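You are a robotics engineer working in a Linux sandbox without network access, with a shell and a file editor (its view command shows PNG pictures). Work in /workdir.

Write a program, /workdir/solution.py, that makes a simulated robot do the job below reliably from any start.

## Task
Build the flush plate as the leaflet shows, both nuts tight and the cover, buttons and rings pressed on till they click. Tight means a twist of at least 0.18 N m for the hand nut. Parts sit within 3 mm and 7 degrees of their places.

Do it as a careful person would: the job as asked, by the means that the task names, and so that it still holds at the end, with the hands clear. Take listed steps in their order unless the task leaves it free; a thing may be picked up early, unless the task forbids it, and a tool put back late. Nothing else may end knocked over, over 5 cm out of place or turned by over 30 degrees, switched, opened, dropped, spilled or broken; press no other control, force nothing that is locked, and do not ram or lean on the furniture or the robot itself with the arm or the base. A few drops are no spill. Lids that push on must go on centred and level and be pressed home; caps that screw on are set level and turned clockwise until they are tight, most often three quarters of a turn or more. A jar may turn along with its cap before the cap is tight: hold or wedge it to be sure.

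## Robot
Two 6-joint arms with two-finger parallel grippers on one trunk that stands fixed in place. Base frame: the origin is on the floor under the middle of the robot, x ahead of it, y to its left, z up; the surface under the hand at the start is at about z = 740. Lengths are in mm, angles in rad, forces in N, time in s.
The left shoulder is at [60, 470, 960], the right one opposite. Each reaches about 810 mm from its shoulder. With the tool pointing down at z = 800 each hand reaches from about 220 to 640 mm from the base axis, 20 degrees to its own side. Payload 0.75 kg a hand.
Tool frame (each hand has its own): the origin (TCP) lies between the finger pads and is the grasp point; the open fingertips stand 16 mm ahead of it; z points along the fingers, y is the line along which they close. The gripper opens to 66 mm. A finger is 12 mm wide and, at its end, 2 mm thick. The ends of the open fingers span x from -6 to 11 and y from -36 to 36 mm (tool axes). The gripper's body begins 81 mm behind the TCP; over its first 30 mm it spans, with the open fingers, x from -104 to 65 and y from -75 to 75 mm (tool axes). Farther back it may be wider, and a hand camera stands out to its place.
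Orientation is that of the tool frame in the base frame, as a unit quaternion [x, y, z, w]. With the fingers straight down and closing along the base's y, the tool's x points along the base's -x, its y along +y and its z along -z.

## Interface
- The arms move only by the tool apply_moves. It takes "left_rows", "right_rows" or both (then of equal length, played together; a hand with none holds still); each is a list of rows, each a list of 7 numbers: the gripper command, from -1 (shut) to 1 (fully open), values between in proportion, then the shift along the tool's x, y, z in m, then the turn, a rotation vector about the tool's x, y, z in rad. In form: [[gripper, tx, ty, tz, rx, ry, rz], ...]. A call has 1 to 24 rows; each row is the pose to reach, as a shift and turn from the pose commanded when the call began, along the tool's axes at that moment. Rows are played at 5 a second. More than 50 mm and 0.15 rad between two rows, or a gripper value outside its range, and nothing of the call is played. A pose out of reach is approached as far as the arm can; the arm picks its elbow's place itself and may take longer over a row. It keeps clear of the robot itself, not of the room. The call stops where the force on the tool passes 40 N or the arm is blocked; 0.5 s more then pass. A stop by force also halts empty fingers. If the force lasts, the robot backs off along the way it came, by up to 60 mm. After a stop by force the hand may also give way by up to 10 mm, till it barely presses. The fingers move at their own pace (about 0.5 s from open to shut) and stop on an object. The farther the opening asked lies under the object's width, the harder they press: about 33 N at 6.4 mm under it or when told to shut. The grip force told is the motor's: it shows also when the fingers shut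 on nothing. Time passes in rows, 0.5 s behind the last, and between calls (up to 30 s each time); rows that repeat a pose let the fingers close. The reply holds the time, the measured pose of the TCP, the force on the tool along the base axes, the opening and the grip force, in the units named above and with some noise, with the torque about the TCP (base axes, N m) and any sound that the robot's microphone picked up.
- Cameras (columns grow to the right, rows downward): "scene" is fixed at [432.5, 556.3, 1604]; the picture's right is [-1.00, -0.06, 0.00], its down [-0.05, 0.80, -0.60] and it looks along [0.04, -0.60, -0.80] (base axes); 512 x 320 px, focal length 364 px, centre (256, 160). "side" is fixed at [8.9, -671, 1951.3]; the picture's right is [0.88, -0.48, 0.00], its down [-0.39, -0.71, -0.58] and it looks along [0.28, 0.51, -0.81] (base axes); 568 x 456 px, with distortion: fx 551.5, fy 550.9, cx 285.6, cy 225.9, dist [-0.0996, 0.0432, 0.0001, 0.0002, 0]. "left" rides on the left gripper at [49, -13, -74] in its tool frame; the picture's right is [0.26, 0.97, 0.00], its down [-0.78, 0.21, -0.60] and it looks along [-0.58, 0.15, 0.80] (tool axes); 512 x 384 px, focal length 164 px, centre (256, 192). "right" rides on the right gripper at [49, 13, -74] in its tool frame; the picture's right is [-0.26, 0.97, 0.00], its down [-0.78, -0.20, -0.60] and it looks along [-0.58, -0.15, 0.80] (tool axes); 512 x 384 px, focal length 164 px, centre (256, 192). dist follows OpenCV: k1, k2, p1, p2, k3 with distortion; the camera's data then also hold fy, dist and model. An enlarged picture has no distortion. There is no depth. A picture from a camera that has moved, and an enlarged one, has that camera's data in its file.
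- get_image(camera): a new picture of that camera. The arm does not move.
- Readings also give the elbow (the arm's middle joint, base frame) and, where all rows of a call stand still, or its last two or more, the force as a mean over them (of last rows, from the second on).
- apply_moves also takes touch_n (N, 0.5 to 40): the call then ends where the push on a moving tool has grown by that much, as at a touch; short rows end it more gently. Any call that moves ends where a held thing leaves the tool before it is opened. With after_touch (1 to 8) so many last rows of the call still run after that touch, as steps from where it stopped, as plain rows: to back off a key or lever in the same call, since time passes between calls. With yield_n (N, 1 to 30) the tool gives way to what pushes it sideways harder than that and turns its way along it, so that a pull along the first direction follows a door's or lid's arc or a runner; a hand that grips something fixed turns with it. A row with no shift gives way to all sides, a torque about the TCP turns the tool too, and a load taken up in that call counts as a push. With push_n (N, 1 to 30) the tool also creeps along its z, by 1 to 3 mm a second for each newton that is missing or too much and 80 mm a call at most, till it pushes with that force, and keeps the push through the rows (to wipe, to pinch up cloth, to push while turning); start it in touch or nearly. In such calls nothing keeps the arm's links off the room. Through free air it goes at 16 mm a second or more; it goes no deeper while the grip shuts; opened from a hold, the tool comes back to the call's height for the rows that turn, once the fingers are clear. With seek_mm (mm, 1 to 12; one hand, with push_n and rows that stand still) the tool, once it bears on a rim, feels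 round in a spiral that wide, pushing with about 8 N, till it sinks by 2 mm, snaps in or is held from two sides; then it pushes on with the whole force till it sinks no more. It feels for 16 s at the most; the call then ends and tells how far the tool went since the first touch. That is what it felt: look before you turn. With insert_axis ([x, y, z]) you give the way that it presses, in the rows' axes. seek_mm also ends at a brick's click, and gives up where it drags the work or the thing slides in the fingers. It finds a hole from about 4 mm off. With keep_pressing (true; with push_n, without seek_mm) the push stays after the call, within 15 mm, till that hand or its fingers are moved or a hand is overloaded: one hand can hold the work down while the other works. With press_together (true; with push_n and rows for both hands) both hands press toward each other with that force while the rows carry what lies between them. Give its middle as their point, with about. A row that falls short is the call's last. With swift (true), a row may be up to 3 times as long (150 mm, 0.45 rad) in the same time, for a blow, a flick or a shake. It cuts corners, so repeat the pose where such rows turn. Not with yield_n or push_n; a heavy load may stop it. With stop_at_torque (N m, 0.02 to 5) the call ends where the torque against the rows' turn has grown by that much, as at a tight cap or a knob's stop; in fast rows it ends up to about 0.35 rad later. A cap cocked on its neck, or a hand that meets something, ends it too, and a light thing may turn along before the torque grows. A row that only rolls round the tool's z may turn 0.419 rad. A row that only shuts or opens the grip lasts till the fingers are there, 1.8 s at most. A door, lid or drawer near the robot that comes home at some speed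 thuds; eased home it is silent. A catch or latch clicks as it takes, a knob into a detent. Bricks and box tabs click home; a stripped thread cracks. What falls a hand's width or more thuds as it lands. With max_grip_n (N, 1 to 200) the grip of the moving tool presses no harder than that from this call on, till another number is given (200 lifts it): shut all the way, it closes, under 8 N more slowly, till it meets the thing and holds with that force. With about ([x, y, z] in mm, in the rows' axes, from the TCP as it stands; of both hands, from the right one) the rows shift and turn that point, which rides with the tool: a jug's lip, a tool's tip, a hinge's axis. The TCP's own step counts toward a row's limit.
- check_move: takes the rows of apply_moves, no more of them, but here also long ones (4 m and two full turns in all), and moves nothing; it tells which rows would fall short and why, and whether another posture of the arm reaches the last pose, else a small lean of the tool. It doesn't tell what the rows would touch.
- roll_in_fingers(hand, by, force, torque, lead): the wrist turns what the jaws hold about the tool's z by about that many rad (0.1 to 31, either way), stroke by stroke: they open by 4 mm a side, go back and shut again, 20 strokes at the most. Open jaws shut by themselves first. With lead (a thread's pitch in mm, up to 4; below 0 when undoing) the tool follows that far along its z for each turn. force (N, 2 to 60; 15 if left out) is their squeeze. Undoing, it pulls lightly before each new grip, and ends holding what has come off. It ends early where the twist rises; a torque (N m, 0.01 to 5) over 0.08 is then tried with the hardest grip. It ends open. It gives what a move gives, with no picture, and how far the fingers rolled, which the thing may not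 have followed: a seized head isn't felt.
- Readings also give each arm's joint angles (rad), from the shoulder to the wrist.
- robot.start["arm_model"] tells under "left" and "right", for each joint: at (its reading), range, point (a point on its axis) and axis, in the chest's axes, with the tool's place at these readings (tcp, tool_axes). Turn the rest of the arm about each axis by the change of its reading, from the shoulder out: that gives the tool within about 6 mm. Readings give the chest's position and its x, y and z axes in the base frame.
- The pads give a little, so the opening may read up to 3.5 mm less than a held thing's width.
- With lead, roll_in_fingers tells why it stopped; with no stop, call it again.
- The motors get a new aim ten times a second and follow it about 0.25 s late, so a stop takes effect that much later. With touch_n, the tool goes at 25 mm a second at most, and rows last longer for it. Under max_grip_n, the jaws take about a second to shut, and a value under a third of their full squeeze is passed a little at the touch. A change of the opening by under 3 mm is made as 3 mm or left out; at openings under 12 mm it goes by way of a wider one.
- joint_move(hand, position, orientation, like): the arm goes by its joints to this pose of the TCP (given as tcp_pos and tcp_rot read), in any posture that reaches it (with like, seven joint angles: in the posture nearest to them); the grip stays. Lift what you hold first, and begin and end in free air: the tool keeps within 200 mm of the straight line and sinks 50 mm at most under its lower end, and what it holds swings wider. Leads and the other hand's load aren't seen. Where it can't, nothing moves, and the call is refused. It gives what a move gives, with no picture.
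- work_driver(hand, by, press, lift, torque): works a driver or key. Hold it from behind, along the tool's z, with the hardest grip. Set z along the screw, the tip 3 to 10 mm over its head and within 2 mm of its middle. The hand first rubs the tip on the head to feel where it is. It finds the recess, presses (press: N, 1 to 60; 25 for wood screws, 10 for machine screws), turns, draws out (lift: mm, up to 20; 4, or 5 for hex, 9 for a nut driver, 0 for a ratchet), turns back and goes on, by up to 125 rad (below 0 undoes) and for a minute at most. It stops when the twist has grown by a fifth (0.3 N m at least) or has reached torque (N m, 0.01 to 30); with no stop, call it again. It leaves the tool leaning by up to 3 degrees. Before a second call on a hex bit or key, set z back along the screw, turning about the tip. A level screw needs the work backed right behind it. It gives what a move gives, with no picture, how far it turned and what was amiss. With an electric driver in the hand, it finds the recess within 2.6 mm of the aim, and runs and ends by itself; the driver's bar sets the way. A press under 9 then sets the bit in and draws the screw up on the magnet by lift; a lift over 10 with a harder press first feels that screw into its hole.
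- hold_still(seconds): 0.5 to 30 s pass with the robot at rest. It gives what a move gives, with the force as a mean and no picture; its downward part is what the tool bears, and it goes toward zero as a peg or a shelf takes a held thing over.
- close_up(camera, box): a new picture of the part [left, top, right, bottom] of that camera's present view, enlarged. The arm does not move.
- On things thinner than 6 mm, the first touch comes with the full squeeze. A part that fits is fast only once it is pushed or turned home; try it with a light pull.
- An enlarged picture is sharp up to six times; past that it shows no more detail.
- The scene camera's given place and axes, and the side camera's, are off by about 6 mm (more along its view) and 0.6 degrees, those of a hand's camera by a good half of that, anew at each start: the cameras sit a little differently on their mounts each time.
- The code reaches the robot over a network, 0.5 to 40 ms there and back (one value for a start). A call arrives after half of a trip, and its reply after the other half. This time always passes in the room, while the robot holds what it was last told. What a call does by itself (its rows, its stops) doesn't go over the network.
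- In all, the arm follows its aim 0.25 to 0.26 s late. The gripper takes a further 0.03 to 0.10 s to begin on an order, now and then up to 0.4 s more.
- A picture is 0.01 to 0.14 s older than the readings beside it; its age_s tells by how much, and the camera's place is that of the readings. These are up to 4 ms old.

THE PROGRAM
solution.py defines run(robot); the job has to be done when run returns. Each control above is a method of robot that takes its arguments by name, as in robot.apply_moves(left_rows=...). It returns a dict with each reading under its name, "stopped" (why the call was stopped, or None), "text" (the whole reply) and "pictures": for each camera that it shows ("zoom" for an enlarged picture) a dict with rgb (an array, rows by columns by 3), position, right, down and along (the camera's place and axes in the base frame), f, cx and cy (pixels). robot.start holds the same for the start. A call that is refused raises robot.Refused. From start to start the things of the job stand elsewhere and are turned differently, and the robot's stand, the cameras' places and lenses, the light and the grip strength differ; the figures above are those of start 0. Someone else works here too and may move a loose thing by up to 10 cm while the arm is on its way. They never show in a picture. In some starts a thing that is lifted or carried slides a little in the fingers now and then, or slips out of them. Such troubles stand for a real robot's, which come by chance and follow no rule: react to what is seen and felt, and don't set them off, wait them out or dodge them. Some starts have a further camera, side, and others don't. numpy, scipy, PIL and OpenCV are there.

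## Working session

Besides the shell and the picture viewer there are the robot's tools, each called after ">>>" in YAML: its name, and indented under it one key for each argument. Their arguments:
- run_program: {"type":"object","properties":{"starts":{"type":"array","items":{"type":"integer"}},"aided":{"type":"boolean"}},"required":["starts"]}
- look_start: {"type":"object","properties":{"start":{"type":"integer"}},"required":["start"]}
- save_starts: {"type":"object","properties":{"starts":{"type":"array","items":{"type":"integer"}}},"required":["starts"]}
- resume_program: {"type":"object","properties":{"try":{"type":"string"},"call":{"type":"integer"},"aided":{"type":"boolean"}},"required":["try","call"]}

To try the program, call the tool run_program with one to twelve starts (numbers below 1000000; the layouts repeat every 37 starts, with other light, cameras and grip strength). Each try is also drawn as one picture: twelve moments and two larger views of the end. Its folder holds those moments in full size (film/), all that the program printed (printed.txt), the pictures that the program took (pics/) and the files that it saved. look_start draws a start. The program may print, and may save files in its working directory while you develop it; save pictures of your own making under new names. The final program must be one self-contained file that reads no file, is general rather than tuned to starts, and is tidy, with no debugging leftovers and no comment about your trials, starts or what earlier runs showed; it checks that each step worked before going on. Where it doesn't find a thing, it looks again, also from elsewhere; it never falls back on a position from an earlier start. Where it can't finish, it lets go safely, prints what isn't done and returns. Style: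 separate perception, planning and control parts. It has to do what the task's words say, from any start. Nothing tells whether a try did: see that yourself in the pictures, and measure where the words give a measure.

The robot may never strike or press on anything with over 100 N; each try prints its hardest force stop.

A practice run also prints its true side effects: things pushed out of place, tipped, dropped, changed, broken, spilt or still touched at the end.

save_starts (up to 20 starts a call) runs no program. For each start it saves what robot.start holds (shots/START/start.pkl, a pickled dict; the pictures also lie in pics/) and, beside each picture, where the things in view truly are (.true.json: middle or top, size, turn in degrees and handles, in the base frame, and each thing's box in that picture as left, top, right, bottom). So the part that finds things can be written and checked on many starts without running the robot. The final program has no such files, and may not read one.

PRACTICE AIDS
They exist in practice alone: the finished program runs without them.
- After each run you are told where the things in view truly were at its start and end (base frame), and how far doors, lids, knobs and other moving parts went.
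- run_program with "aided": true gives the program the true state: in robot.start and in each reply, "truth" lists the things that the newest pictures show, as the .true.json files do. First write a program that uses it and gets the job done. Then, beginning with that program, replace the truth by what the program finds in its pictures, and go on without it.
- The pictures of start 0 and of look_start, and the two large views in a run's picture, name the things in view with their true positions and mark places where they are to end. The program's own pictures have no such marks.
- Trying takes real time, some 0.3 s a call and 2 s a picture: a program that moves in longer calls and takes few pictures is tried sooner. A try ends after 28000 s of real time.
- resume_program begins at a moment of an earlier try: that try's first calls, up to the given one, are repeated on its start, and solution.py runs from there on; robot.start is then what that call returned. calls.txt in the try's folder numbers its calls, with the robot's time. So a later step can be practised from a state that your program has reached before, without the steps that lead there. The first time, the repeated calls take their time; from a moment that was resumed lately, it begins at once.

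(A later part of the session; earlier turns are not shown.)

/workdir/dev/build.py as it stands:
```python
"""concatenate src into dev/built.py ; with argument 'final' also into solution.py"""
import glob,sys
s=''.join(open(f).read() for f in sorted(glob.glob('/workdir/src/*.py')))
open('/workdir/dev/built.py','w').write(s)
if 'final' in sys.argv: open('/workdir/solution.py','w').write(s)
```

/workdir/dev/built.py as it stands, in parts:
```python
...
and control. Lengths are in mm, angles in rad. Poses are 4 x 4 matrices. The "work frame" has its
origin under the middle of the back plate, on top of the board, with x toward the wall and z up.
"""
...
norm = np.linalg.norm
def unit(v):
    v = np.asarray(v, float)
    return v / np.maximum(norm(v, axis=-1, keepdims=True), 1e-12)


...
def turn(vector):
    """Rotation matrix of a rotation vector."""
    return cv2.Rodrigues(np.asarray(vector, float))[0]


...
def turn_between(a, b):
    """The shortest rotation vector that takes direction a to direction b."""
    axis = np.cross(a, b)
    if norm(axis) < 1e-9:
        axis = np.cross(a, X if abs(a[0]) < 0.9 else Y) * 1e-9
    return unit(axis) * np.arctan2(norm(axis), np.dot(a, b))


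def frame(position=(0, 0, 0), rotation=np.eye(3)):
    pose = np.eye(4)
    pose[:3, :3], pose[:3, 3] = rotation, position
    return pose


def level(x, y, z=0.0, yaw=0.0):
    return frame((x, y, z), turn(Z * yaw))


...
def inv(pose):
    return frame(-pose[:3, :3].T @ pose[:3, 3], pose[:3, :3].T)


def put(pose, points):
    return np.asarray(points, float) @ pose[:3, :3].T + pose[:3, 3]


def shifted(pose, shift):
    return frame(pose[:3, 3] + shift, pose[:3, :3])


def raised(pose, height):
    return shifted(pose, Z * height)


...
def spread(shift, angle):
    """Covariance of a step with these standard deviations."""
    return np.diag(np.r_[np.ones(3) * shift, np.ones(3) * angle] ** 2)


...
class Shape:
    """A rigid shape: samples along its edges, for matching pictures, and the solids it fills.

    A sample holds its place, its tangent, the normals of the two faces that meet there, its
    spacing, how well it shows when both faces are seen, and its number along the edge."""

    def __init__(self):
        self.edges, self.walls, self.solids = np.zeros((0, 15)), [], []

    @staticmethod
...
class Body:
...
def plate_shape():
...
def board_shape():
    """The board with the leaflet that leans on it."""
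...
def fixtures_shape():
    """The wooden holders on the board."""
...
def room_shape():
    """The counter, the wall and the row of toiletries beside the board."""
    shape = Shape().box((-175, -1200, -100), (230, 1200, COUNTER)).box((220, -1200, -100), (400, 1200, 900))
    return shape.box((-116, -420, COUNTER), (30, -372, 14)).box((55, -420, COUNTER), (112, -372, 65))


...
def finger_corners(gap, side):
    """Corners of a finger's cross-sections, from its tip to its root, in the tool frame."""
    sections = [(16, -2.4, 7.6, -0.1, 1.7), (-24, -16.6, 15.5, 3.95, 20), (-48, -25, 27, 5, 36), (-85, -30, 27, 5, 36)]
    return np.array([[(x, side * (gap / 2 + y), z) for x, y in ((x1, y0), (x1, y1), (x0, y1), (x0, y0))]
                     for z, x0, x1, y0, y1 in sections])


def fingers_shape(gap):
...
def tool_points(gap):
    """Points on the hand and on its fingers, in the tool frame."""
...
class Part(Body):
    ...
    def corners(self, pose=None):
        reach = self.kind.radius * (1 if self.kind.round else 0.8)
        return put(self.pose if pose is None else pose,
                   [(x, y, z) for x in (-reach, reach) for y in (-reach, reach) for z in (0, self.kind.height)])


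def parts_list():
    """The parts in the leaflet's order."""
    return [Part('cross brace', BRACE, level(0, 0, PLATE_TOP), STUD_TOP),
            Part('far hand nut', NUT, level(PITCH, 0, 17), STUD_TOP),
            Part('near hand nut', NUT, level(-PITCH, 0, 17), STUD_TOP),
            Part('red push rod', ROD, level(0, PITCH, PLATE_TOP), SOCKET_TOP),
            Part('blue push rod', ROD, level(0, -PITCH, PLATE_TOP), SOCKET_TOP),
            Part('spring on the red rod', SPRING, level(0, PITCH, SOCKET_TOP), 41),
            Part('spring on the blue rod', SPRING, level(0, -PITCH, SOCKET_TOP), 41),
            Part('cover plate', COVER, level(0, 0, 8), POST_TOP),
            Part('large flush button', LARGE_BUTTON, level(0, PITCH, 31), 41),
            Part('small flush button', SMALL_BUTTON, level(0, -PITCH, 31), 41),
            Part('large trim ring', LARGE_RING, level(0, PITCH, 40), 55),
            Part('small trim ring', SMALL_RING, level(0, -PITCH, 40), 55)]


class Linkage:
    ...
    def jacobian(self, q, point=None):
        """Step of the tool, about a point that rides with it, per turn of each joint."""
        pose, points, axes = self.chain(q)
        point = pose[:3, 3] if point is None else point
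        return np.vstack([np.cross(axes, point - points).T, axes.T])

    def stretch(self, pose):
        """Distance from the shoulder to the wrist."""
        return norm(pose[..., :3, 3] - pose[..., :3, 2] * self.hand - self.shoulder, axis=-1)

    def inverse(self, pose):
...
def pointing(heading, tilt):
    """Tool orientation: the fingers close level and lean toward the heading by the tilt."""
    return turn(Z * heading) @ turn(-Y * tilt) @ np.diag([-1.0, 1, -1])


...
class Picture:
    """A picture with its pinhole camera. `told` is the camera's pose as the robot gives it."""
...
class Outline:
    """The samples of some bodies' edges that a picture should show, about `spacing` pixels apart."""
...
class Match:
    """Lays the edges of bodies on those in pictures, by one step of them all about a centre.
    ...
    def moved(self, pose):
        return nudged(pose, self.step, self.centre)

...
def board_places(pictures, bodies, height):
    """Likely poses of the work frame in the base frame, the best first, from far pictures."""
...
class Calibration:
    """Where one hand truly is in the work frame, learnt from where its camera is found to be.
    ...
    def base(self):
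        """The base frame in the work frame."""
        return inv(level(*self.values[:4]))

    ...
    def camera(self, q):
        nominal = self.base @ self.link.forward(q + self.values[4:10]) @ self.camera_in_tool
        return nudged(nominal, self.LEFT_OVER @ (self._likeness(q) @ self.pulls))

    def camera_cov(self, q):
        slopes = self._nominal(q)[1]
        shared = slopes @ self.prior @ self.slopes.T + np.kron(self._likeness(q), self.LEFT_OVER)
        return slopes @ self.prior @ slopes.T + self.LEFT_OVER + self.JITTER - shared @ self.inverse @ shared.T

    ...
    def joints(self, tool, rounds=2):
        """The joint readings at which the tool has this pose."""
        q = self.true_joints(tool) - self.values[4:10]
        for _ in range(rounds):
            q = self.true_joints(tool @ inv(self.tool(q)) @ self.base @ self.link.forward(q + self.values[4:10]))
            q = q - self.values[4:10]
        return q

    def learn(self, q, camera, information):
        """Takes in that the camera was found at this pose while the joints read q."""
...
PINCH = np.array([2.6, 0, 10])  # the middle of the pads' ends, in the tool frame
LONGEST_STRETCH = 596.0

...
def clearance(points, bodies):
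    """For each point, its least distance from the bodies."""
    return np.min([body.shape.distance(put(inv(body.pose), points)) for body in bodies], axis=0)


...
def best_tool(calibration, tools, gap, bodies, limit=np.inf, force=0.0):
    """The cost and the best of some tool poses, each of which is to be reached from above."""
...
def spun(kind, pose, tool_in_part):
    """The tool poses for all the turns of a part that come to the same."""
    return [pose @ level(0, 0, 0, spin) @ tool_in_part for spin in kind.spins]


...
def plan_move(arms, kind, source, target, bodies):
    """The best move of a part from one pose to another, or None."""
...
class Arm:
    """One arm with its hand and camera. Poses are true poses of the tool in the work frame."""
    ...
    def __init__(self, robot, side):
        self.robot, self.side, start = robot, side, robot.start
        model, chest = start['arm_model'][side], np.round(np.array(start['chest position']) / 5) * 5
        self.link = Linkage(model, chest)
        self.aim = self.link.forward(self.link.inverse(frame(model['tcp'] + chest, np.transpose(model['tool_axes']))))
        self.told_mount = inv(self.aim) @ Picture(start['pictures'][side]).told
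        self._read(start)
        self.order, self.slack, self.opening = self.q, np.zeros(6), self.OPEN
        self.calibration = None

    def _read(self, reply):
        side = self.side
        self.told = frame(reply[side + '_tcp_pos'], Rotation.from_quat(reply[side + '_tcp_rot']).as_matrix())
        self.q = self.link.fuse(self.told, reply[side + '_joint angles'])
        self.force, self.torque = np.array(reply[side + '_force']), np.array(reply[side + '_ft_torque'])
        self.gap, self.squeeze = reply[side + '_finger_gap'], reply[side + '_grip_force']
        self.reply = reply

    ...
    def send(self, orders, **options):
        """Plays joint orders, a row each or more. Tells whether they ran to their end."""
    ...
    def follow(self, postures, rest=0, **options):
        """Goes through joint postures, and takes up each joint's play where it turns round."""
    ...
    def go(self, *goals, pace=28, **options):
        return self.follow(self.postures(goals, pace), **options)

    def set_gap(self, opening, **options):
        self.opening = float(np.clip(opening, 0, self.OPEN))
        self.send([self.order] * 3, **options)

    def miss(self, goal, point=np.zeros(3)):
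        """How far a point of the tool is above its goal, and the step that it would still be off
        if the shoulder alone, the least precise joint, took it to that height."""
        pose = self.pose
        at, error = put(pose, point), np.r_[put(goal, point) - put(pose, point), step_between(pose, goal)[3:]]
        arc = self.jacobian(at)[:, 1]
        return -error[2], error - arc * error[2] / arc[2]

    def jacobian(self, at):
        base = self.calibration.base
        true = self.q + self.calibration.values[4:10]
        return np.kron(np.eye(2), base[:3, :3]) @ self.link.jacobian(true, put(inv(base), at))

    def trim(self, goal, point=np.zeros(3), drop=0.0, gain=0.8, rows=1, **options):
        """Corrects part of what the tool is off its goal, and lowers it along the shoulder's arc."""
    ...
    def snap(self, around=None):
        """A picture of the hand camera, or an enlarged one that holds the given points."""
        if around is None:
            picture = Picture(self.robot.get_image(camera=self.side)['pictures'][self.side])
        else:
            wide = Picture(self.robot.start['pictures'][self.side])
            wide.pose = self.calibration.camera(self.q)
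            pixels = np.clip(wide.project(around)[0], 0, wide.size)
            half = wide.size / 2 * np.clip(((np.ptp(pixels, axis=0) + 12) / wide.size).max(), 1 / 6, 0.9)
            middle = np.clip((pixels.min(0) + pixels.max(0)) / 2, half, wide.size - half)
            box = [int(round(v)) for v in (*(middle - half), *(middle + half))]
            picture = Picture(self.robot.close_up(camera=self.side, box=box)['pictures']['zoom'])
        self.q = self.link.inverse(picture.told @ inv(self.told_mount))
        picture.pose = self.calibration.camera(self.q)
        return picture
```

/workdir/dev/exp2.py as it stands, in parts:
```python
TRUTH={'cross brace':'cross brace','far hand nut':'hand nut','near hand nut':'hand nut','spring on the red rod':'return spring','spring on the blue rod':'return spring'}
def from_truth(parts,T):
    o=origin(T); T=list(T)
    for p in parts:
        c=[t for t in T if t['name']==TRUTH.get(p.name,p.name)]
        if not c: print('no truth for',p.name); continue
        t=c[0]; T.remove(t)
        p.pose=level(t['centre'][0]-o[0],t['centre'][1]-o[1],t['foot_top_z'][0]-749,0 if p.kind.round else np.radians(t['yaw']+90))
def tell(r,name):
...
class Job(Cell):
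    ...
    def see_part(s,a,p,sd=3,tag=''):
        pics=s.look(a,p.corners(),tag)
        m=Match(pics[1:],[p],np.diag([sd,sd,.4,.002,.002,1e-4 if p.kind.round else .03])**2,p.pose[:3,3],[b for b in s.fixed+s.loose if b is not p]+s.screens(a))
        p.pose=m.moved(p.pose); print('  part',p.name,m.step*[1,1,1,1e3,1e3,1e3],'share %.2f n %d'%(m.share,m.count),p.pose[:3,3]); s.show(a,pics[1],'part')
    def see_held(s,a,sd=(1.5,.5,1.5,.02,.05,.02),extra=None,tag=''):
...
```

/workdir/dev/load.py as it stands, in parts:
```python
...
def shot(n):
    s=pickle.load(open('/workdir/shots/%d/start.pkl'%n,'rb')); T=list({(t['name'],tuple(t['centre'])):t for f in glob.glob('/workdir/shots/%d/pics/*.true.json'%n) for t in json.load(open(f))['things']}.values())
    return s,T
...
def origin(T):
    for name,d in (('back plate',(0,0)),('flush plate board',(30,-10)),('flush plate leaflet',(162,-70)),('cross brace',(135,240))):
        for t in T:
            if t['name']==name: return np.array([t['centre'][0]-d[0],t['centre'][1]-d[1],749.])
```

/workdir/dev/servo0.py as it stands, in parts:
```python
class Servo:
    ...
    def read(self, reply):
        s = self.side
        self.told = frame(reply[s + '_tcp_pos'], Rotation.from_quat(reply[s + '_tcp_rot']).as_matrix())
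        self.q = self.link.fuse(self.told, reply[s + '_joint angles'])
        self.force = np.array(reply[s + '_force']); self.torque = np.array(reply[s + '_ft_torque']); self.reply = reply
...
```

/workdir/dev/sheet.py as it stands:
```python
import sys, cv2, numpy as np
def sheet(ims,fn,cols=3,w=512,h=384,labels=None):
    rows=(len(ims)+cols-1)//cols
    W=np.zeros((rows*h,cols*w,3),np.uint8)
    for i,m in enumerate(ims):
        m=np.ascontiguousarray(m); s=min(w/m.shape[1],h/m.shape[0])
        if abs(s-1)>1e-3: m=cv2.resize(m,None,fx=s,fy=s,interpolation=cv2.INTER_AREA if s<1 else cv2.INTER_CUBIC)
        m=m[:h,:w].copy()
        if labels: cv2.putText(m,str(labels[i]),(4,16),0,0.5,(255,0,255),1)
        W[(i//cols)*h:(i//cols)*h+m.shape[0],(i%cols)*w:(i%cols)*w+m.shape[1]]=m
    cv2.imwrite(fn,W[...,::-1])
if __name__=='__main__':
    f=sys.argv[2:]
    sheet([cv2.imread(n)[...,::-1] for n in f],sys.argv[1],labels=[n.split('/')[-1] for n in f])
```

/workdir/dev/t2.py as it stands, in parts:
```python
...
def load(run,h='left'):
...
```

```bash
cd /workdir; cat >> src/e_plan.py <<'EOF'


def within_reach(calibration, pose, stretch=585):
    """The pose, drawn toward the shoulder as far as the arm would be stretched more than that."""
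    wrist = pose[:3, 3] - pose[:3, 2] * calibration.link.hand - put(calibration.base, calibration.link.shoulder)
    return shifted(pose, -unit(wrist) * max(0, norm(wrist) - stretch))


def route(calibration, start, goal, points, bodies):
    """Joint postures that take the hand up, across and down. `points` ride with the tool."""
    def room(postures):
        return [clearance(put(calibration.tool(q), points), bodies).min() for q in postures]

    ends = [within_reach(calibration, raised(pose, max(0, TRAVEL_HEIGHT - put(pose, points)[:, 2].min())), 592)
            for pose in (start, goal)]
    best = None
    for back in (0, 30, 60, 100, 150):
        aside = [within_reach(calibration, shifted(end, (-back, 0, back / 3))) for end in ends] if back else []
        stops = [calibration.joints(pose, 1) for pose in (start, ends[0], *aside, ends[1], goal)]
        legs = [np.linspace(a, b, int(np.abs((b - a) / TRAVEL_STEP).max()) + 2)[1:] for a, b in zip(stops, stops[1:])]
        lack = min(25, *room([stops[1], stops[-2]])) - min(room(np.vstack(legs[1:-1])))
        if best is None or lack < best[0]:
            best = lack, np.vstack(legs)
        if lack < 3:
            break
    return best[1]
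EOF
sed -i 's/^LONGEST_STRETCH = 596.0/LONGEST_STRETCH = 596.0\nTRAVEL_HEIGHT = 80.0  # of the fingertips and of what they hold\nTRAVEL_STEP = np.array([0.06, 0.06, 0.1, 0.12, 0.12, 0.13])  # of each joint in one row/' src/e_plan.py
cat > dev/harness.py <<'EOF'
"""dev harness: logging, checkpoints, resume"""
import sys,pickle,os,time,io,json,glob
sys.path.insert(0,'/workdir/dev')
import built
from built import *
from sheet import sheet
np.set_printoptions(precision=2,suppress=True,linewidth=200)
MR=np.array([1,1,1,1e3,1e3,1e3])
KINDS={n:v for n,v in vars(built).items() if isinstance(v,Kind)}
class Log:
    def __init__(s,robot,first=0):
        s._r=robot; s.start=robot.start; s.Refused=robot.Refused; s.calls=[('start',{},robot.start,None)]; s.first=first; s.tag=None; s.truth={}; s._t(robot.start)
    def _t(s,r):
        if r.get('truth'): s.last_truth=r['truth']
    @property
    def n(s): return s.first+len(s.calls)-1
    def __getattr__(s,k):
        f=getattr(s._r,k)
        def g(**kw):
            r=f(**kw); s._t(r); c=dict(r)
            if c.get('pictures'):
                c['pictures']={n:dict(p,rgb=cv2.imencode('.jpg',p['rgb'],[1,97])[1]) for n,p in c['pictures'].items()}
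            s.calls.append((k,kw,c,s.tag)); return r
        return g
    def save(s): pickle.dump((s.first,s.calls),open('log.pkl','wb'))
def load_log(run):
    first,calls=pickle.load(open(glob.glob('/workdir/runs/%s*/log.pkl'%run)[0],'rb'))
    for c in calls[1:]:
        for p in (c[2].get('pictures') or {}).values(): p['rgb']=cv2.imdecode(p['rgb'],1)
    return first,calls
def dump(job,name):
    ids={id(v):('kind',n) for n,v in KINDS.items()}; ids.update({id(v.shape):('shape',n) for n,v in KINDS.items()}); ids[id(job.robot)]=('robot','')
    class P(pickle.Pickler):
        def persistent_id(s,o): return ids.get(id(o))
    P(open('ck_%04d_%s.pkl'%(job.robot.n,name.replace(' ','_')),'wb')).dump(job)
def restore(robot,run,name):
    f=sorted(glob.glob('/workdir/runs/%s*/ck_*%s*.pkl'%(run,name)))[-1]; R=Log(robot,int(f.split('ck_')[1][:4])) if robot else None
    class U(pickle.Unpickler):
        def persistent_load(s,i): return R if i[0]=='robot' else KINDS[i[1]] if i[0]=='kind' else KINDS[i[1]].shape
    return U(open(f,'rb')).load()
def draw(pic,bodies,screens=(),scale=2,spacing=4,im=None,col=(0,255,0)):
    if im is None: im=cv2.resize(pic.rgb.astype(np.uint8),None,fx=scale,fy=scale,interpolation=cv2.INTER_CUBIC)
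    o=Outline(pic,bodies,screens,spacing)
    for p,w in zip(o.pixels,o.weights):
        cv2.circle(im,tuple(int(round(x*16)) for x in ((p+.5)*scale-.5)),int(7*scale),col if w>.9 else (255,0,255),-1,cv2.LINE_AA,4)
    return im
def shot(n):
    s=pickle.load(open('/workdir/shots/%d/start.pkl'%n,'rb')); T=list({(t['name'],tuple(t['centre'])):t for f in glob.glob('/workdir/shots/%d/pics/*.true.json'%n) for t in json.load(open(f))['things']}.values())
    return s,T
def origin(T):
    for name,d in (('back plate',(0,0)),('flush plate board',(30,-10))):
        for t in T:
            if t['name']==name: return np.array([t['centre'][0]-d[0],t['centre'][1]-d[1],749.])
TRUTH={'far hand nut':'hand nut','near hand nut':'hand nut','spring on the red rod':'return spring','spring on the blue rod':'return spring'}
EOF
cat > dev/exp.py <<'EOF'
from harness import *
class Cell:
    def __init__(s, robot):
        s.robot = robot; s.arms = s.L, s.R = [Arm(robot, h) for h in ('left', 'right')]
        s.plate, s.board = Body(plate_shape()), Body(board_shape()); s.fixed = [s.plate, s.board]; s.held = {}
        s.extra=[Body(fixtures_shape()),Body(room_shape())]; s.parts=parts_list(); s.P={p.name:p for p in s.parts}
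        P = robot.start['pictures']; s.n = 0; s.o=origin(robot.start['truth']); s.from_truth(robot.start['truth'],s.parts)
        place = board_places([(Picture(P['scene']), 2.0)], s.fixed, 749)[0][0]
        for a in s.arms:
            a.blank=pic = Picture(P[a.side]); pic.pose=a.told_mount
            m = Match([pic], [Body(fingers_shape(a.gap))], spread(3, .007), a.told_mount[:3, 3]); mount=inv(m.moved(np.eye(4))) @ a.told_mount
            a.calibration = Calibration(a.link, place, mount, m.cov_after + spread(.1, .001))
            pic.pose = a.calibration.camera(a.q); s.locate(a, [pic]); pic._edge_maps={}
    def from_truth(s,T,parts):
        T=list(T)
        for p in parts:
            c=[t for t in T if t['name']==TRUTH.get(p.name,p.name)]
            if p.pose is not None: c.sort(key=lambda t:norm(t['centre'][:2]-s.o[:2]-p.pose[:2,3]))
            if not c: print('no truth for',p.name); continue
            t=c[0]; T.remove(t)
            p.pose=level(t['centre'][0]-s.o[0],t['centre'][1]-s.o[1],t['foot_top_z'][0]-749,0 if p.kind.round else np.radians(t['yaw']+90))
    def tell(s,p,at=None):
        c=[t for t in s.robot.last_truth if t['name']==TRUTH.get(p.name,p.name)]; at=p.seat[:3,3] if at is None else at
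        if c:
            t=min(c,key=lambda t:norm(t['centre']-s.o-at)); print('     truth',p.name,t['centre']-s.o,t['yaw'],t['tilt'],np.array(t['foot_top_z'])-749)
    @property
    def loose(s): return [p for p in s.parts if p.pose is not None]
    def bodies(s,but=None): return s.fixed+s.extra+[p for p in s.loose if p is not but]
    def screens(s, a):
        out = [Body(fingers_shape(a.gap), a.pose)]
        if a in s.held: out.append(Body(s.held[a][0].shape, a.pose @ s.held[a][1]))
        return out
    def locate(s, a, pics, tag=''):
        cam = pics[-1].pose
        m = Match(pics, s.fixed, a.calibration.camera_cov(a.q) * 1.5, cam[:3, 3], s.screens(a), s.loose)
        found = inv(m.moved(np.eye(4))) @ cam
        if m.share<.5 or norm(m.step[:3])>3: print('  locate', a.side, tag, m.step * MR, 'share %.2f n %d' % (m.share, m.count))
        if m.share > .25: a.calibration.learn(a.q, found, m.information)
        for p in pics: p.pose = a.calibration.camera(a.q)
    def look(s, a, around=None, tag=''):
        pics = [a.snap()] + ([a.snap(around)] if around is not None else [])
        s.locate(a, pics, tag); return pics
    def show(s, a, pic, tag, extra=()):
        im = draw(pic, s.fixed + s.loose + s.screens(a) + list(extra), scale=2)
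        cv2.imwrite('v%04d_%s.jpg' % (s.robot.n, tag), im[..., ::-1])
    def view_pose(s, a, target, dist, lean, heading=None):
        sh = put(a.calibration.base, a.link.shoulder); target = np.array(target, float)
        heading = np.arctan2(*(target - sh)[1::-1]) if heading is None else heading
        R = pointing(heading, lean); cam = frame((0, 0, 0), R) @ a.calibration.camera_in_tool
        return within_reach(a.calibration,frame(target - cam[:3, 2] * dist - cam[:3, 3], R))
    def travel(s,a,goal):
        other=s.R if a is s.L else s.L
        if not getattr(other,'parked',True): s.park(other)
        points=tool_points(max(a.gap,a.opening))
        if a in s.held: p,hold=s.held[a]; points=np.vstack([points,p.corners(hold)])
        a.parked=False
        return a.follow(route(a.calibration,a.pose,goal,points,s.bodies()),rest=1)
    def park(s,a):
        sg=1 if a is s.L else -1
        s.travel(a,a.calibration.base@frame((280,380*sg,1000),pointing(-sg*.4,.1))); a.parked=True
    def survey(s):
        for a,sg in ((s.L,1),(s.R,-1)):
            for tgt,d,lean in (((-60,60*sg,0),300,-.2),((-40,230*sg,0),300,-.35),((0,30*sg,0),200,.3)):
                s.travel(a,s.view_pose(a,tgt,d,lean)); s.look(a)
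    def see_part(s,a,p,sd=3,tag='',zsd=.4,tsd=.002):
        pics=s.look(a,p.corners(),tag)
        m=Match(pics[1:],[p],np.diag([sd,sd,zsd,tsd,tsd,1e-4 if p.kind.round else .03])**2,p.pose[:3,3],[b for b in s.fixed+s.loose if b is not p]+s.screens(a))
        p.pose=m.moved(p.pose); print('  part',p.name,m.step*MR,'share %.2f n %d'%(m.share,m.count),p.pose[:3,3]); s.show(a,pics[1],'part')
    def see_held(s,a,sd=(1.5,.5,1.5,.02,.05,.02),extra=None,tag=''):
        p,hold=s.held[a]; c=p.corners(a.pose@hold)
        pics=s.look(a,c if extra is None else np.vstack([c,extra]),tag); tool=a.pose; b=Body(p.shape,tool@hold); A=np.kron(np.eye(2),tool[:3,:3])
        m=Match(pics[1:],[b],A@np.diag(sd)**2@A.T,put(tool,PINCH),s.fixed+s.loose+[Body(fingers_shape(a.gap),tool)])
        s.held[a]=(p,inv(tool)@m.moved(b.pose)); P=m.moved(b.pose)
        print('  held',A.T@m.step*MR,'share %.2f n %d'%(m.share,m.count),'at',P[:3,3],'axis',P[:2,2]*1e3); s.show(a,pics[1],'held')
    def line_up(s,a,goal,point,hover=6,tol=.8,tries=5):
        for k in range(tries):
            h,e=a.miss(goal,point)
            if norm(e[:2])<tol and abs(e[5])<tol*.01 and h<hover+5 and h>0: break
            a.trim(goal,point,drop=h-hover if (h>hover+3 or h<2) else 0,rows=2,gain=.9 if k==0 else .6)
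        h,e=a.miss(goal,point); print('    up %d h %.1f'%(k,h),e*MR)
    def lower(s,a,goal,point,tol=1.):
        for k in range(6):
            h,e=a.miss(goal,point)
            if h<tol: break
            a.trim(goal,point,drop=max(h*.7,h-1.5),gain=.5,rows=2)
        print('    low %d h %.1f'%(k,h),e*MR)
    def pick(s,p,force=200,arms=None):
        move=plan_move(arms or s.arms,p.kind,p.pose,p.seat,s.bodies(p))
        a,g=move.arm,move.grip; rel=inv(p.pose)@move.take; a.opening=g.opening
        print(p.name,a.side,round(np.degrees(g.tilt)),'cost %.1f'%move.cost)
        s.travel(a,raised(move.take,p.kind.height-p.kind.tips+22)); s.see_part(a,p)
        take=p.pose@rel; hover=p.kind.height-p.kind.tips+3; a.go(raised(take,hover+6),pace=6); s.line_up(a,take,PINCH,hover,1.5); s.lower(a,take,PINCH)
        a.set_gap(0,max_grip_n=force); print('  gap',a.gap,a.squeeze,'want',g.width)
        hold=inv(a.pose)@p.pose; c=put(hold,put(g.tool,PINCH) if not p.kind.round else (0,0,p.kind.tips+5)); hold[1,3]-=c[1]
        p.pose=None; s.held[a]=(p,hold)
        a.go(raised(a.pose,25),pace=8); s.see_held(a,tag='lifted'); return a
    def carry(s,a,target,above=14):
        p,hold=s.held[a]
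        cost,tool=best_tool(a.calibration,spun(p.kind,target,inv(hold)),a.gap+8,s.bodies())
        s.target=tool@hold; s.travel(a,raised(tool,above+15)); a.go(raised(tool,above),pace=6)
    def goal(s,a,z=0):
        p,hold=s.held[a]; T=s.target
        if p.kind.round:
            now=a.pose@hold; T=frame(T[:3,3],turn(turn_between(now[:3,2],Z))@now[:3,:3])
        return raised(T,z)@inv(hold),hold[:3,3]
    def state(s,a,tag=''):
        p,hold=s.held[a]; P=a.pose@hold
        print('   ',tag,P[:3,3]-p.seat[:3,3],'axis',P[:2,2]*1e3,'F',a.force,'lead',(a.order-a.q)*1e3)
def torques(a):
    return a.link.jacobian(a.q).T@np.r_[a.force,a.torque*1000]/1000
EOF
python - <<'EOF'
import re
s=open('/workdir/src/f_arm.py').read()
s=s.replace("""        self.told_mount = inv(self.aim) @ Picture(start['pictures'][side]).told
""","""        self.blank = Picture(start['pictures'][side])
        self.told_mount = inv(self.aim) @ self.blank.told
""").replace("""            wide = Picture(self.robot.start['pictures'][self.side])
""","""            wide = self.blank
""")
open('/workdir/src/f_arm.py','w').write(s)
EOF
python dev/build.py
cat > solution.py <<'EOF'
import sys; sys.path.insert(0,'/workdir/dev')
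from exp import *
def run(robot):
    R=Log(robot)
    try: main(R)
    finally: R.save()
def main(R):
    C=Cell(R); C.survey(); dump(C,'surveyed')
    p=C.P['cross brace']; a=C.pick(p); C.carry(a,p.entry)
    C.see_held(a); g,pt=C.goal(a); C.line_up(a,g,pt); C.see_held(a); g,pt=C.goal(a); C.line_up(a,g,pt); dump(C,'over')
    for k in range(10):
        h,e=a.miss(g,pt); 
        if h<-3: g,pt=C.goal(a,h)
        a.trim(g,pt,drop=5,gain=0.5,rows=2); C.state(a)
        if h<-25: break
    C.see_held(a); C.tell(p); dump(C,'down')
    o=a.order.copy(); R.tag='K'
    for d in (20,40,60):
        a.send([o+np.eye(6)[1]*d/1000]*3); print(d,(a.order-a.q)*1e3,torques(a),a.force)
    o=a.order.copy()
    for j,d in ((0,15),(0,-15),(2,25),(2,-25),(3,25),(3,-25),(4,25),(4,-25),(5,40),(5,-40)):
        a.send([o+np.eye(6)[j]*d/1000]*3); print(j,d,(a.order-a.q)*1e3,torques(a),a.force)
    C.see_held(a); C.tell(p)
EOF
```

```text
(no output)
```

>>> run_program:
  starts: [6]
  aided: true

```text
start 6: the program ran to its end; ended at 82 s after 70 calls; force stops 0; side effects: flush back is still touched; picture: runs/015_start6/film.png
truly, at the start (base frame, mm): cross brace middle [607.0, 255.0, 764.0], turned -90.0 degrees; red push rod middle [313.0, 49.0, 766.0], turned 58.0 degrees; return spring middle [385.0, 78.0, 756.0], turned -31.0 degrees; blue push rod middle [352.0, 35.0, 766.0], turned -9.0 degrees; return spring middle [366.0, 282.0, 756.0], turned -24.0 degrees; hand nut middle [517.0, 270.0, 757.0], turned -91.0 degrees; large flush button middle [344.0, -87.0, 761.0], turned -8.0 degrees; hand nut middle [476.0, 256.0, 757.0], turned 4.0 degrees; small flush button middle [320.0, -193.0, 761.0], turned -84.0 degrees; cover plate middle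 [496.0, -219.0, 767.0], turned -90.0 degrees; large trim ring middle [332.0, 143.0, 754.0], turned 99.0 degrees; small trim ring middle [326.0, -306.0, 754.0], turned 118.0 degrees; back plate middle [472.0, 15.0, 769.0], turned -90.0 degrees; flush plate board middle [502.0, 5.0, 749.0], turned -90.0 degrees; flush plate leaflet middle [634.0, -55.0, 897.0], turned -90.0 degrees; guest soap middle [385.0, -380.0, 751.0], turned -90.0 degrees
truly, at the end (base frame, mm): cross brace middle [602.0, 250.0, 764.0], turned -91.0 degrees; red push rod middle [313.0, 49.0, 766.0], turned 58.0 degrees; return spring middle [385.0, 78.0, 756.0], turned -31.0 degrees; blue push rod middle [352.0, 35.0, 766.0], turned -9.0 degrees; return spring middle [366.0, 282.0, 756.0], turned -24.0 degrees; hand nut middle [517.0, 270.0, 757.0], turned -91.0 degrees; large flush button middle [344.0, -87.0, 761.0], turned -8.0 degrees; hand nut middle [476.0, 256.0, 757.0], turned 4.0 degrees; small flush button middle [320.0, -193.0, 761.0], turned -84.0 degrees; cover plate middle [496.0, -219.0, 767.0], turned -90.0 degrees; large trim ring middle [332.0, 143.0, 754.0], turned 99.0 degrees; small trim ring middle [326.0, -306.0, 754.0], turned 118.0 degrees; back plate middle [471.0, 15.0, 769.0], turned -90.0 degrees; flush plate board middle [502.0, 5.0, 749.0], turned -90.0 degrees; flush plate leaflet middle [633.0, -55.0, 897.0], turned -90.0 degrees; guest soap middle [385.0, -380.0, 751.0], turned -90.0 degrees
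truly, parts that move: green guest tray left front ear turns from 90 (shut) to 0 (open) degrees: -0 at the start, -0 to -0 on the way, -0 at the end; green guest tray left inner wall turns from 90 (shut) to 0 (open) degrees: -0 at the start, -0 to -0 on the way, -0 at the end
4  -13.26] F [-6.7  9.6  1.8] lead [-1.71  3.74 -0.85  4.1   0.72 -3.6 ]
     [-1.21  3.77  8.24] axis [ 13.89 -22.55] F [-4.8  9.7  3.1] lead [-1.77  4.1   2.06  1.86 -2.8  -3.62]
     [-0.32  3.25  6.76] axis [  9.97 -21.06] F [-4.8  6.6  4.8] lead [-1.62 10.13 -1.89 -3.16  0.89 -4.49]
     [0.17 3.71 6.49] axis [  7.67 -19.98] F [-3.8  7.7  8.3] lead [-3.98 14.09 10.78 -6.34 -1.84 -1.73]
     [1.07 3.51 5.89] axis [  3.61 -22.99] F [-3.1  7.6 12.1] lead [ -5.01  18.08  15.27 -11.87  -5.58  -2.14]
     [1.86 3.35 5.05] axis [ -3.02 -18.99] F [ 6.2 -8.1 11.2] lead [ -7.27  22.73  16.7  -15.09   1.95  -0.44]
     [1.93 3.67 4.7 ] axis [ -1.37 -17.83] F [ 0.6  3.8 12.5] lead [-10.34  27.36  23.19 -12.91  -1.34   3.2 ]
  held [  2.71  -0.18  -0.86  33.83 -98.07 -11.39] share 0.16 n 432 at [ 0.62  2.49 14.85] axis [-104.23   19.88]
     truth cross brace [130. 235.  15.] -91.0 0 [10. 20.]
20 [-12.61  39.54  25.19 -25.53   3.47   8.36] [  1.7  -11.1   -6.39   1.66  -0.43  -0.15] [ 4.1 -0.8 18.2]
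40 [-18.83  49.98  31.21 -27.14   6.48  10.69] [  2.51 -12.32  -5.72   1.58   0.55  -0.18] [ 1.1  5.  22. ]
60 [-22.05  61.01  39.09 -30.09   4.39  15.52] [  2.37 -15.71  -6.66   1.75   1.1   -0.22] [-1.8  8.  28.9]
0 15 [ -7.86  60.81  39.95 -27.5    4.33  10.87] [  1.47 -16.7   -7.64   2.11   0.91  -0.13] [-1.4  4.8 30.2]
0 -15 [-37.26  60.29  40.41 -29.5    2.98  10.04] [  3.49 -16.35  -7.39   2.21   0.88  -0.19] [ 1.1  7.6 29.4]
2 25 [-22.11  60.43  64.82 -30.77   3.26   8.83] [  1.22 -19.63 -12.15   2.68  -1.88  -0.24] [ 7.5 -5.7 30.5]
2 -25 [-21.98  56.88  22.31 -27.38  -2.89  -3.91] [  2.82 -14.58  -5.41   1.89   1.9   -0.04] [-2.9 10.4 28.2]
3 25 [-18.31  56.35  44.09 -20.05  -2.47   2.52] [  1.48 -16.    -9.24   2.19  -0.78  -0.19] [ 4.9 -2.3 26. ]
3 -25 [-24.97  56.06  51.18 -44.18  -4.21 -12.44] [  2.21 -17.64  -8.68   3.13   0.29   0.1 ] [ 1.3  4.6 30.5]
4 25 [-19.69  56.19  47.41 -36.04  15.44  13.66] [  1.54 -16.91 -12.51   2.97  -3.06  -0.29] [ 13.7 -12.5  23.3]
4 -25 [-21.72  56.81  45.36 -33.49 -25.46  -2.93] [  0.85 -18.44  -9.13   2.54   0.49   0.  ] [-0.1  1.7 32.5]
5 40 [-21.41  56.87  44.98 -34.5    0.37  15.18] [  0.63 -18.89 -11.52   2.64  -1.49  -0.18] [ 6.1 -6.  29.8]
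5 -40 [-21.68  57.37  44.14 -34.13  -0.88 -14.06] [  0.72 -19.43 -12.95   3.36  -2.44  -0.06] [ 9.9 -9.8 28.9]
  held [ -0.17   0.15  -0.39  -5.69 -25.93 -11.77] share 0.09 n 244 at [9.61 7.75 6.94] axis [-144.44   10.1 ]
     truth cross brace [130. 235.  15.] -91.0 0 [10. 20.]
```

```bash
cd /workdir; head -24 runs/015_start6/printed.txt; ls runs/015_start6; cd runs/015_start6; python ../../dev/sheet.py /tmp/s.png v*.jpg
```

```text
  locate left  [ -3.26  -8.82  -3.26  25.15 -20.4   12.76] share 0.73 n 298
  locate right  [ -6.04  -6.6   -0.38  29.54  -3.6  -43.63] share 0.76 n 229
  locate right  [-2.83  2.   -1.5  -4.21 -3.03  0.89] share 0.62 n 354
  locate right  [ 0.24  3.26  1.2   2.11 -3.03 -4.25] share 0.62 n 314
cross brace left 15 cost 1.8
  part cross brace [ 0.95  0.79 -0.33  0.05 -0.19 -3.71] share 0.74 n 440 [135.95 240.79   9.67]
    up 2 h 8.0 [-0.57 -0.99  0.   -5.99 -5.97 -0.84]
    low 5 h 5.3 [-1.74  0.68  0.   -3.87  7.94  2.59]
  gap 0.0 25.2 want 26
  held [-1.93 -0.52 -1.76 35.22 49.39  6.38] share 0.28 n 423 at [126.61 239.74   8.29] axis [94.51 18.22]
  held [ -0.02  -0.6    0.45  24.5   89.1  -20.23] share 0.14 n 439 at [-2.9  -3.26 43.77] axis [96.29 33.14]
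    up 3 h 4.6 [ 0.07 -0.4   0.    5.71 -8.29  0.34]
  held [ -0.78   0.12   0.56 -17.85  78.4  -24.49] share 0.14 n 430 at [ 0.37  0.25 35.35] axis [83.59  5.31]
    up 3 h 5.6 [ -0.07   0.04   0.     9.11 -10.84   1.78]
     [ 0.64  0.61 30.13] axis [ 4.52 11.27] F [-3.9  5.8  1.4] lead [-1.95  4.8   3.42  6.15 -3.04 -7.62]
     [-0.44  2.26 23.04] axis [11.29  1.32] F [-6.   9.4  2.9] lead [-2.8   3.17  0.01  7.01 -1.74 -7.89]
     [-0.62  2.47 17.99] axis [13.15 -4.66] F [-6.1  9.6  3.3] lead [-2.75  2.52  3.39  5.08 -2.39 -4.79]
     [-0.96  2.18 12.63] axis [ 11.4  -13.26] F [-6.7  9.6  1.8] lead [-1.71  3.74 -0.85  4.1   0.72 -3.6 ]
     [-1.21  3.77  8.24] axis [ 13.89 -22.55] F [-4.8  9.7  3.1] lead [-1.77  4.1   2.06  1.86 -2.8  -3.62]
     [-0.32  3.25  6.76] axis [  9.97 -21.06] F [-4.8  6.6  4.8] lead [-1.62 10.13 -1.89 -3.16  0.89 -4.49]
     [0.17 3.71 6.49] axis [  7.67 -19.98] F [-3.8  7.7  8.3] lead [-3.98 14.09 10.78 -6.34 -1.84 -1.73]
     [1.07 3.51 5.89] axis [  3.61 -22.99] F [-3.1  7.6 12.1] lead [ -5.01  18.08  15.27 -11.87  -5.58  -2.14]
     [1.86 3.35 5.05] axis [ -3.02 -18.99] F [ 6.2 -8.1 11.2] lead [ -7.27  22.73  16.7  -15.09   1.95  -0.44]
     [1.93 3.67 4.7 ] axis [ -1.37 -17.83] F [ 0.6  3.8 12.5] lead [-10.34  27.36  23.19 -12.91  -1.34   3.2 ]
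calls.txt
ck_0013_surveyed.pkl
ck_0043_over.pkl
ck_0055_down.pkl
film
film.png
log.pkl
pics
printed.txt
solution.py
v0017_part.jpg
v0030_held.jpg
v0035_held.jpg
v0040_held.jpg
v0055_held.jpg
v0070_held.jpg
```

View /tmp/s.png

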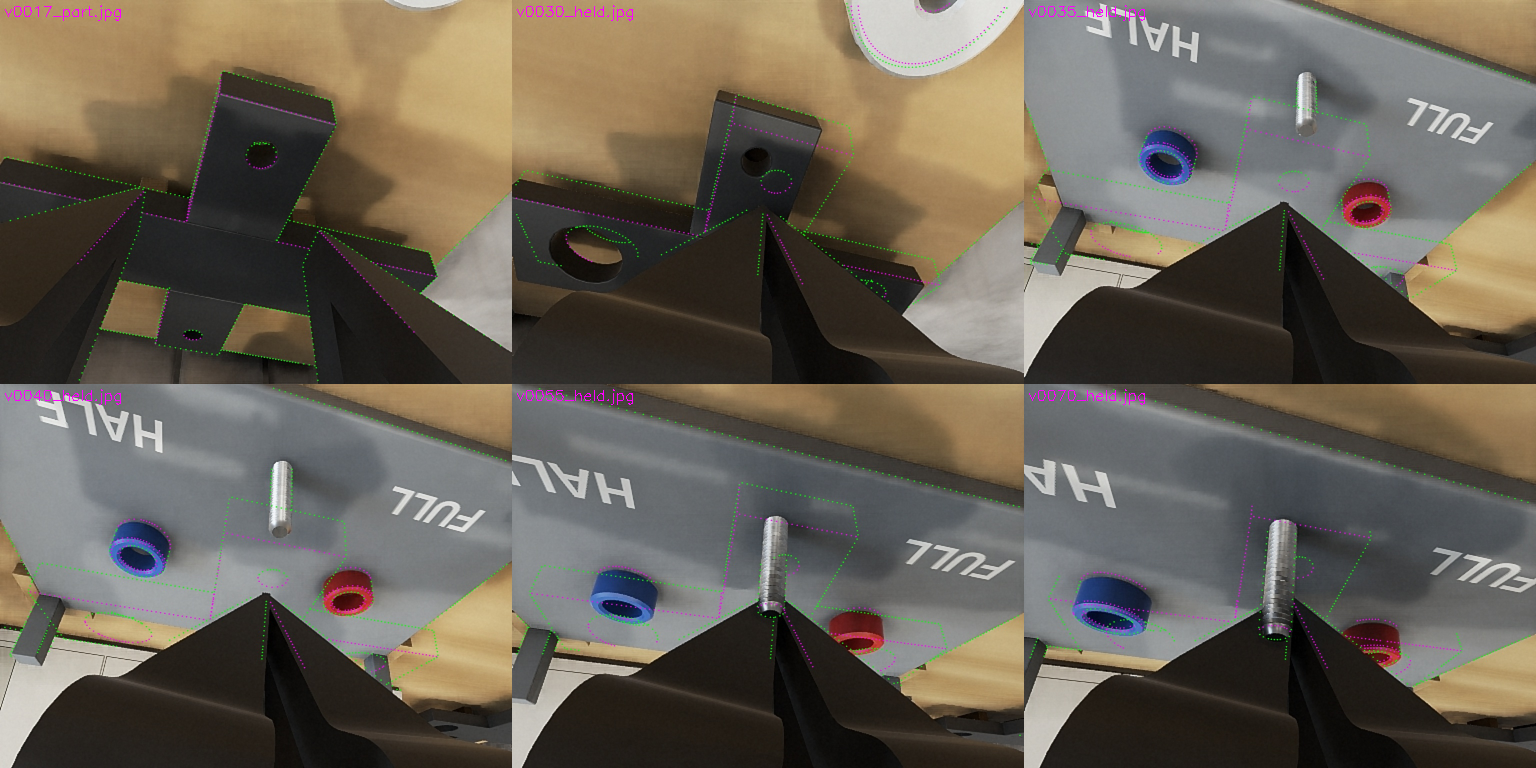

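```bash
cd /workdir/dev; cat > t7.py <<'EOF'
from exp import *
run,ck,side,k0,k1=sys.argv[1:6]
C=restore(None,run,ck); first,L=load_log(run); a=C.L if side=='left' else C.R
# rebuild the orders from the rows
if first==0:
    b=Arm(type('R',(),{'start':L[0][2]}),side); aim=b.aim
else: aim=restore(None,sys.argv[6],sys.argv[7]).arms[side=='right'].aim
for n,(name,kw,r,tag) in enumerate(L[1:],first+1):
    rows=kw.get(side+'_rows')
    if not rows: continue
    aim=aim@frame(np.array(rows[-1][1:4])*1000,turn(rows[-1][4:])); a._read(r); o=a.link.inverse(aim)
    if r['stopped']: aim=a.told
    if int(k0)<=n<=int(k1): print(n,len(rows),'at',a.pose[:3,3],'lead',((o-a.q)*1e3).round(),'tau',torques(a).round(1),'Fz %.1f'%a.force[2],'str %.0f'%a.link.stretch(a.told),r['stopped'] or '')
EOF
python t7.py 015 over left 14 48
```

```text
15 23 at [103.91 236.45  50.19] lead [ 1.  4.  9. 10. -6. -4.] tau [ 0.2 -0.6  0.8  0.1  0.8  0.1] Fz 2.4 str 519 
18 2 at [108.39 241.35  45.48] lead [  4.   2.  13.   9. -15.  -2.] tau [-0.4 -1.1 -0.4 -0.   0.2  0. ] Fz 2.6 str 518 
19 2 at [109.85 239.91  36.96] lead [ -0.   0.   5.  18. -15.  -9.] tau [ 0.3  0.3  2.6 -0.1  2.  -0. ] Fz 2.8 str 518 
20 2 at [111.72 240.55  36.14] lead [ -1.   1.   5.  13. -12.  -6.] tau [ 0.8  0.   1.8  0.   1.4 -0. ] Fz 2.4 str 519 
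21 2 at [112.47 239.76  34.71] lead [-1. 12.  3. 12. -2. -7.] tau [ 0.3 -3.3  0.4  0.   1.3 -0. ] Fz 8.5 str 519 
22 2 at [111.71 239.47  33.8 ] lead [ -0.  17.  14.   8. -10.  -8.] tau [ 0.4 -7.  -2.8  0.2  0.3 -0.1] Fz 13.8 str 519 
23 2 at [111.9  239.37  33.71] lead [ -0.  22.  17.   8.  -8. -10.] tau [-0.4 -8.9 -4.3  0.3 -0.2  0.1] Fz 16.6 str 519 
24 2 at [111.91 239.28  33.71] lead [  0.  28.  20.   6.  -9. -10.] tau [ 0.3 -9.8 -5.   0.4 -0.5 -0. ] Fz 17.9 str 518 
25 2 at [112.01 239.2   33.5 ] lead [  0.  33.  23.   5.  -8. -11.] tau [ -0.1 -12.7  -6.4   0.6  -0.6   0. ] Fz 23.2 str 518 
26 2 at [112.11 239.21  33.5 ] lead [ -0.  38.  25.   6.  -6. -13.] tau [  0.1 -13.3  -6.8   0.8  -0.6   0.1] Fz 24.4 str 517 
27 3 at [111.71 237.62  34.  ] lead [ 3. 39. 26.  4. -7. -2.] tau [ -0.6 -12.4  -5.7   0.2  -0.1  -0. ] Fz 23.6 str 517 
28 4 at [102.92 240.63  32.85] lead [  2. -28.   9.  13.   1.  -4.] tau [-0.2  1.3 -1.9  0.1 -1.9  0. ] Fz -5.9 str 517 
31 24 at [-21.89   5.09 103.39] lead [-2.  5. -4. -5. -3.  5.] tau [ 0.7  1.4  3.4 -0.2  2.7  0. ] Fz 0.1 str 569 
32 2 at [-21.72   3.03  87.83] lead [-1.  6.  9.  3. -8. -4.] tau [ 0.4 -1.6 -0.9  0.2  0.  -0.1] Fz 2.9 str 567 
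33 4 at [-27.63  -2.63  68.56] lead [ -1.   2.  14.  -1. -15.  -3.] tau [ 0.2 -0.3  0.6 -0.   0.9  0. ] Fz 1.8 str 567 
36 2 at [-29.7   -2.66  58.85] lead [ -3. -26.   8.   7.  -7.  -7.] tau [-1.3  0.1 -3.5  0.1 -3.2 -0. ] Fz -4.4 str 556 
37 2 at [-28.34  -1.8   60.09] lead [ -3.   5.  -2.  12.   1. -12.] tau [ 0.5  0.3  2.2 -0.3  1.8 -0. ] Fz 2.0 str 556 
38 2 at [-26.63  -0.21  59.6 ] lead [-3.  2.  1.  6. -4. -8.] tau [ 1.3  0.2  2.7 -0.2  2.4 -0.1] Fz 2.7 str 557 
41 2 at [-29.22  -1.57  55.73] lead [ -1. -30.  15.   7. -10.  -9.] tau [-0.9  0.8 -2.9  0.2 -2.7 -0. ] Fz -5.3 str 547 
42 2 at [-28.58  -1.83  61.68] lead [ -1. -28.  11.   8.  -5.  -9.] tau [-1.4  0.2 -3.2  0.1 -2.8 -0. ] Fz -4.1 str 545 
43 2 at [-27.8   -0.37  61.48] lead [  0. -24.  10.  10.  -4. -10.] tau [-1.3  0.2 -2.9  0.1 -2.5 -0. ] Fz -3.6 str 544 
44 2 at [-28.1    1.46  59.95] lead [-2.  5.  3.  6. -3. -8.] tau [ 0.3  0.1  1.5 -0.1  1.1  0.1] Fz 1.4 str 543 
45 2 at [-29.03   2.86  53.06] lead [-3.  3.  0.  7. -2. -8.] tau [ 0.9  0.   2.4 -0.3  2.  -0. ] Fz 2.9 str 544 
46 2 at [-29.17   2.87  48.07] lead [-3.  3.  3.  5. -2. -5.] tau [ 0.9 -0.2  2.2 -0.2  2.  -0. ] Fz 3.3 str 545 
47 2 at [-29.55   2.53  42.67] lead [-2.  4. -1.  4.  1. -4.] tau [ 0.6  0.8  2.8 -0.5  2.  -0.1] Fz 1.8 str 546 
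48 2 at [-29.74   3.88  38.35] lead [-2.  4.  2.  2. -3. -4.] tau [ 1.6  0.   2.3 -0.1  2.1 -0. ] Fz 3.1 str 546 
```

```bash
cd /workdir/dev; cat > t8.py <<'EOF'
from exp import *
C=restore(None,'015','down'); first,L=load_log('015'); a=C.L
for n in (48,49,50,51,52,53,56,57,58):
    a._read(L[n][2]); T=a.pose; P=put(T,np.vstack([finger_corners(a.gap,s)[0] for s in (-1,1)])); print(n,'lowest',P[P[:,2].argmin()],'Fz',a.force[2],'tilt %.0f'%np.degrees(np.arccos(-T[2,2])))
C=restore(None,'015','surveyed'); a=C.L
for n in (20,21,22,26):
    a._read(L[n][2]); T=a.pose; print(n,put(T,finger_corners(a.gap,1)[0]).round(1).tolist(),put(T,finger_corners(a.gap,-1)[0]).round(1).tolist())
EOF
python t8.py
```

```text
48 lowest [-29.09   3.43  20.77] Fz 3.1 tilt 28
49 lowest [-28.22   2.88  19.19] Fz 4.8 tilt 28
50 lowest [-27.74   3.13  18.86] Fz 8.3 tilt 29
51 lowest [-26.86   3.    18.16] Fz 12.1 tilt 29
52 lowest [-26.11   2.9   17.15] Fz 11.2 tilt 29
53 lowest [-26.03   3.04  16.84] Fz 12.5 tilt 29
56 lowest [-23.31   4.24  13.96] Fz 18.2 tilt 30
57 lowest [-20.07   6.05  10.38] Fz 22.0 tilt 30
58 lowest [-17.87   7.22   7.76] Fz 28.9 tilt 30
20 [[109.1, 260.0, 19.6], [109.1, 261.8, 19.6], [118.7, 261.8, 22.2], [118.7, 260.0, 22.2]] [[109.1, 220.2, 19.6], [109.1, 218.4, 19.6], [118.8, 218.4, 22.2], [118.8, 220.2, 22.2]]
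21 [[110.0, 259.3, 18.1], [110.0, 261.1, 18.1], [119.6, 261.1, 20.8], [119.6, 259.3, 20.8]] [[109.9, 219.3, 18.2], [109.9, 217.5, 18.2], [119.5, 217.5, 20.9], [119.5, 219.3, 20.9]]
22 [[109.2, 259.1, 17.3], [109.2, 260.9, 17.3], [118.8, 260.9, 20.0], [118.8, 259.1, 20.0]] [[109.1, 219.1, 17.2], [109.1, 217.3, 17.2], [118.7, 217.3, 19.9], [118.7, 219.1, 19.9]]
26 [[109.7, 258.8, 16.9], [109.7, 260.6, 16.9], [119.4, 260.5, 19.6], [119.4, 258.7, 19.6]] [[109.7, 218.8, 17.0], [109.7, 217.0, 17.0], [119.3, 216.9, 19.8], [119.3, 218.7, 19.8]]
```

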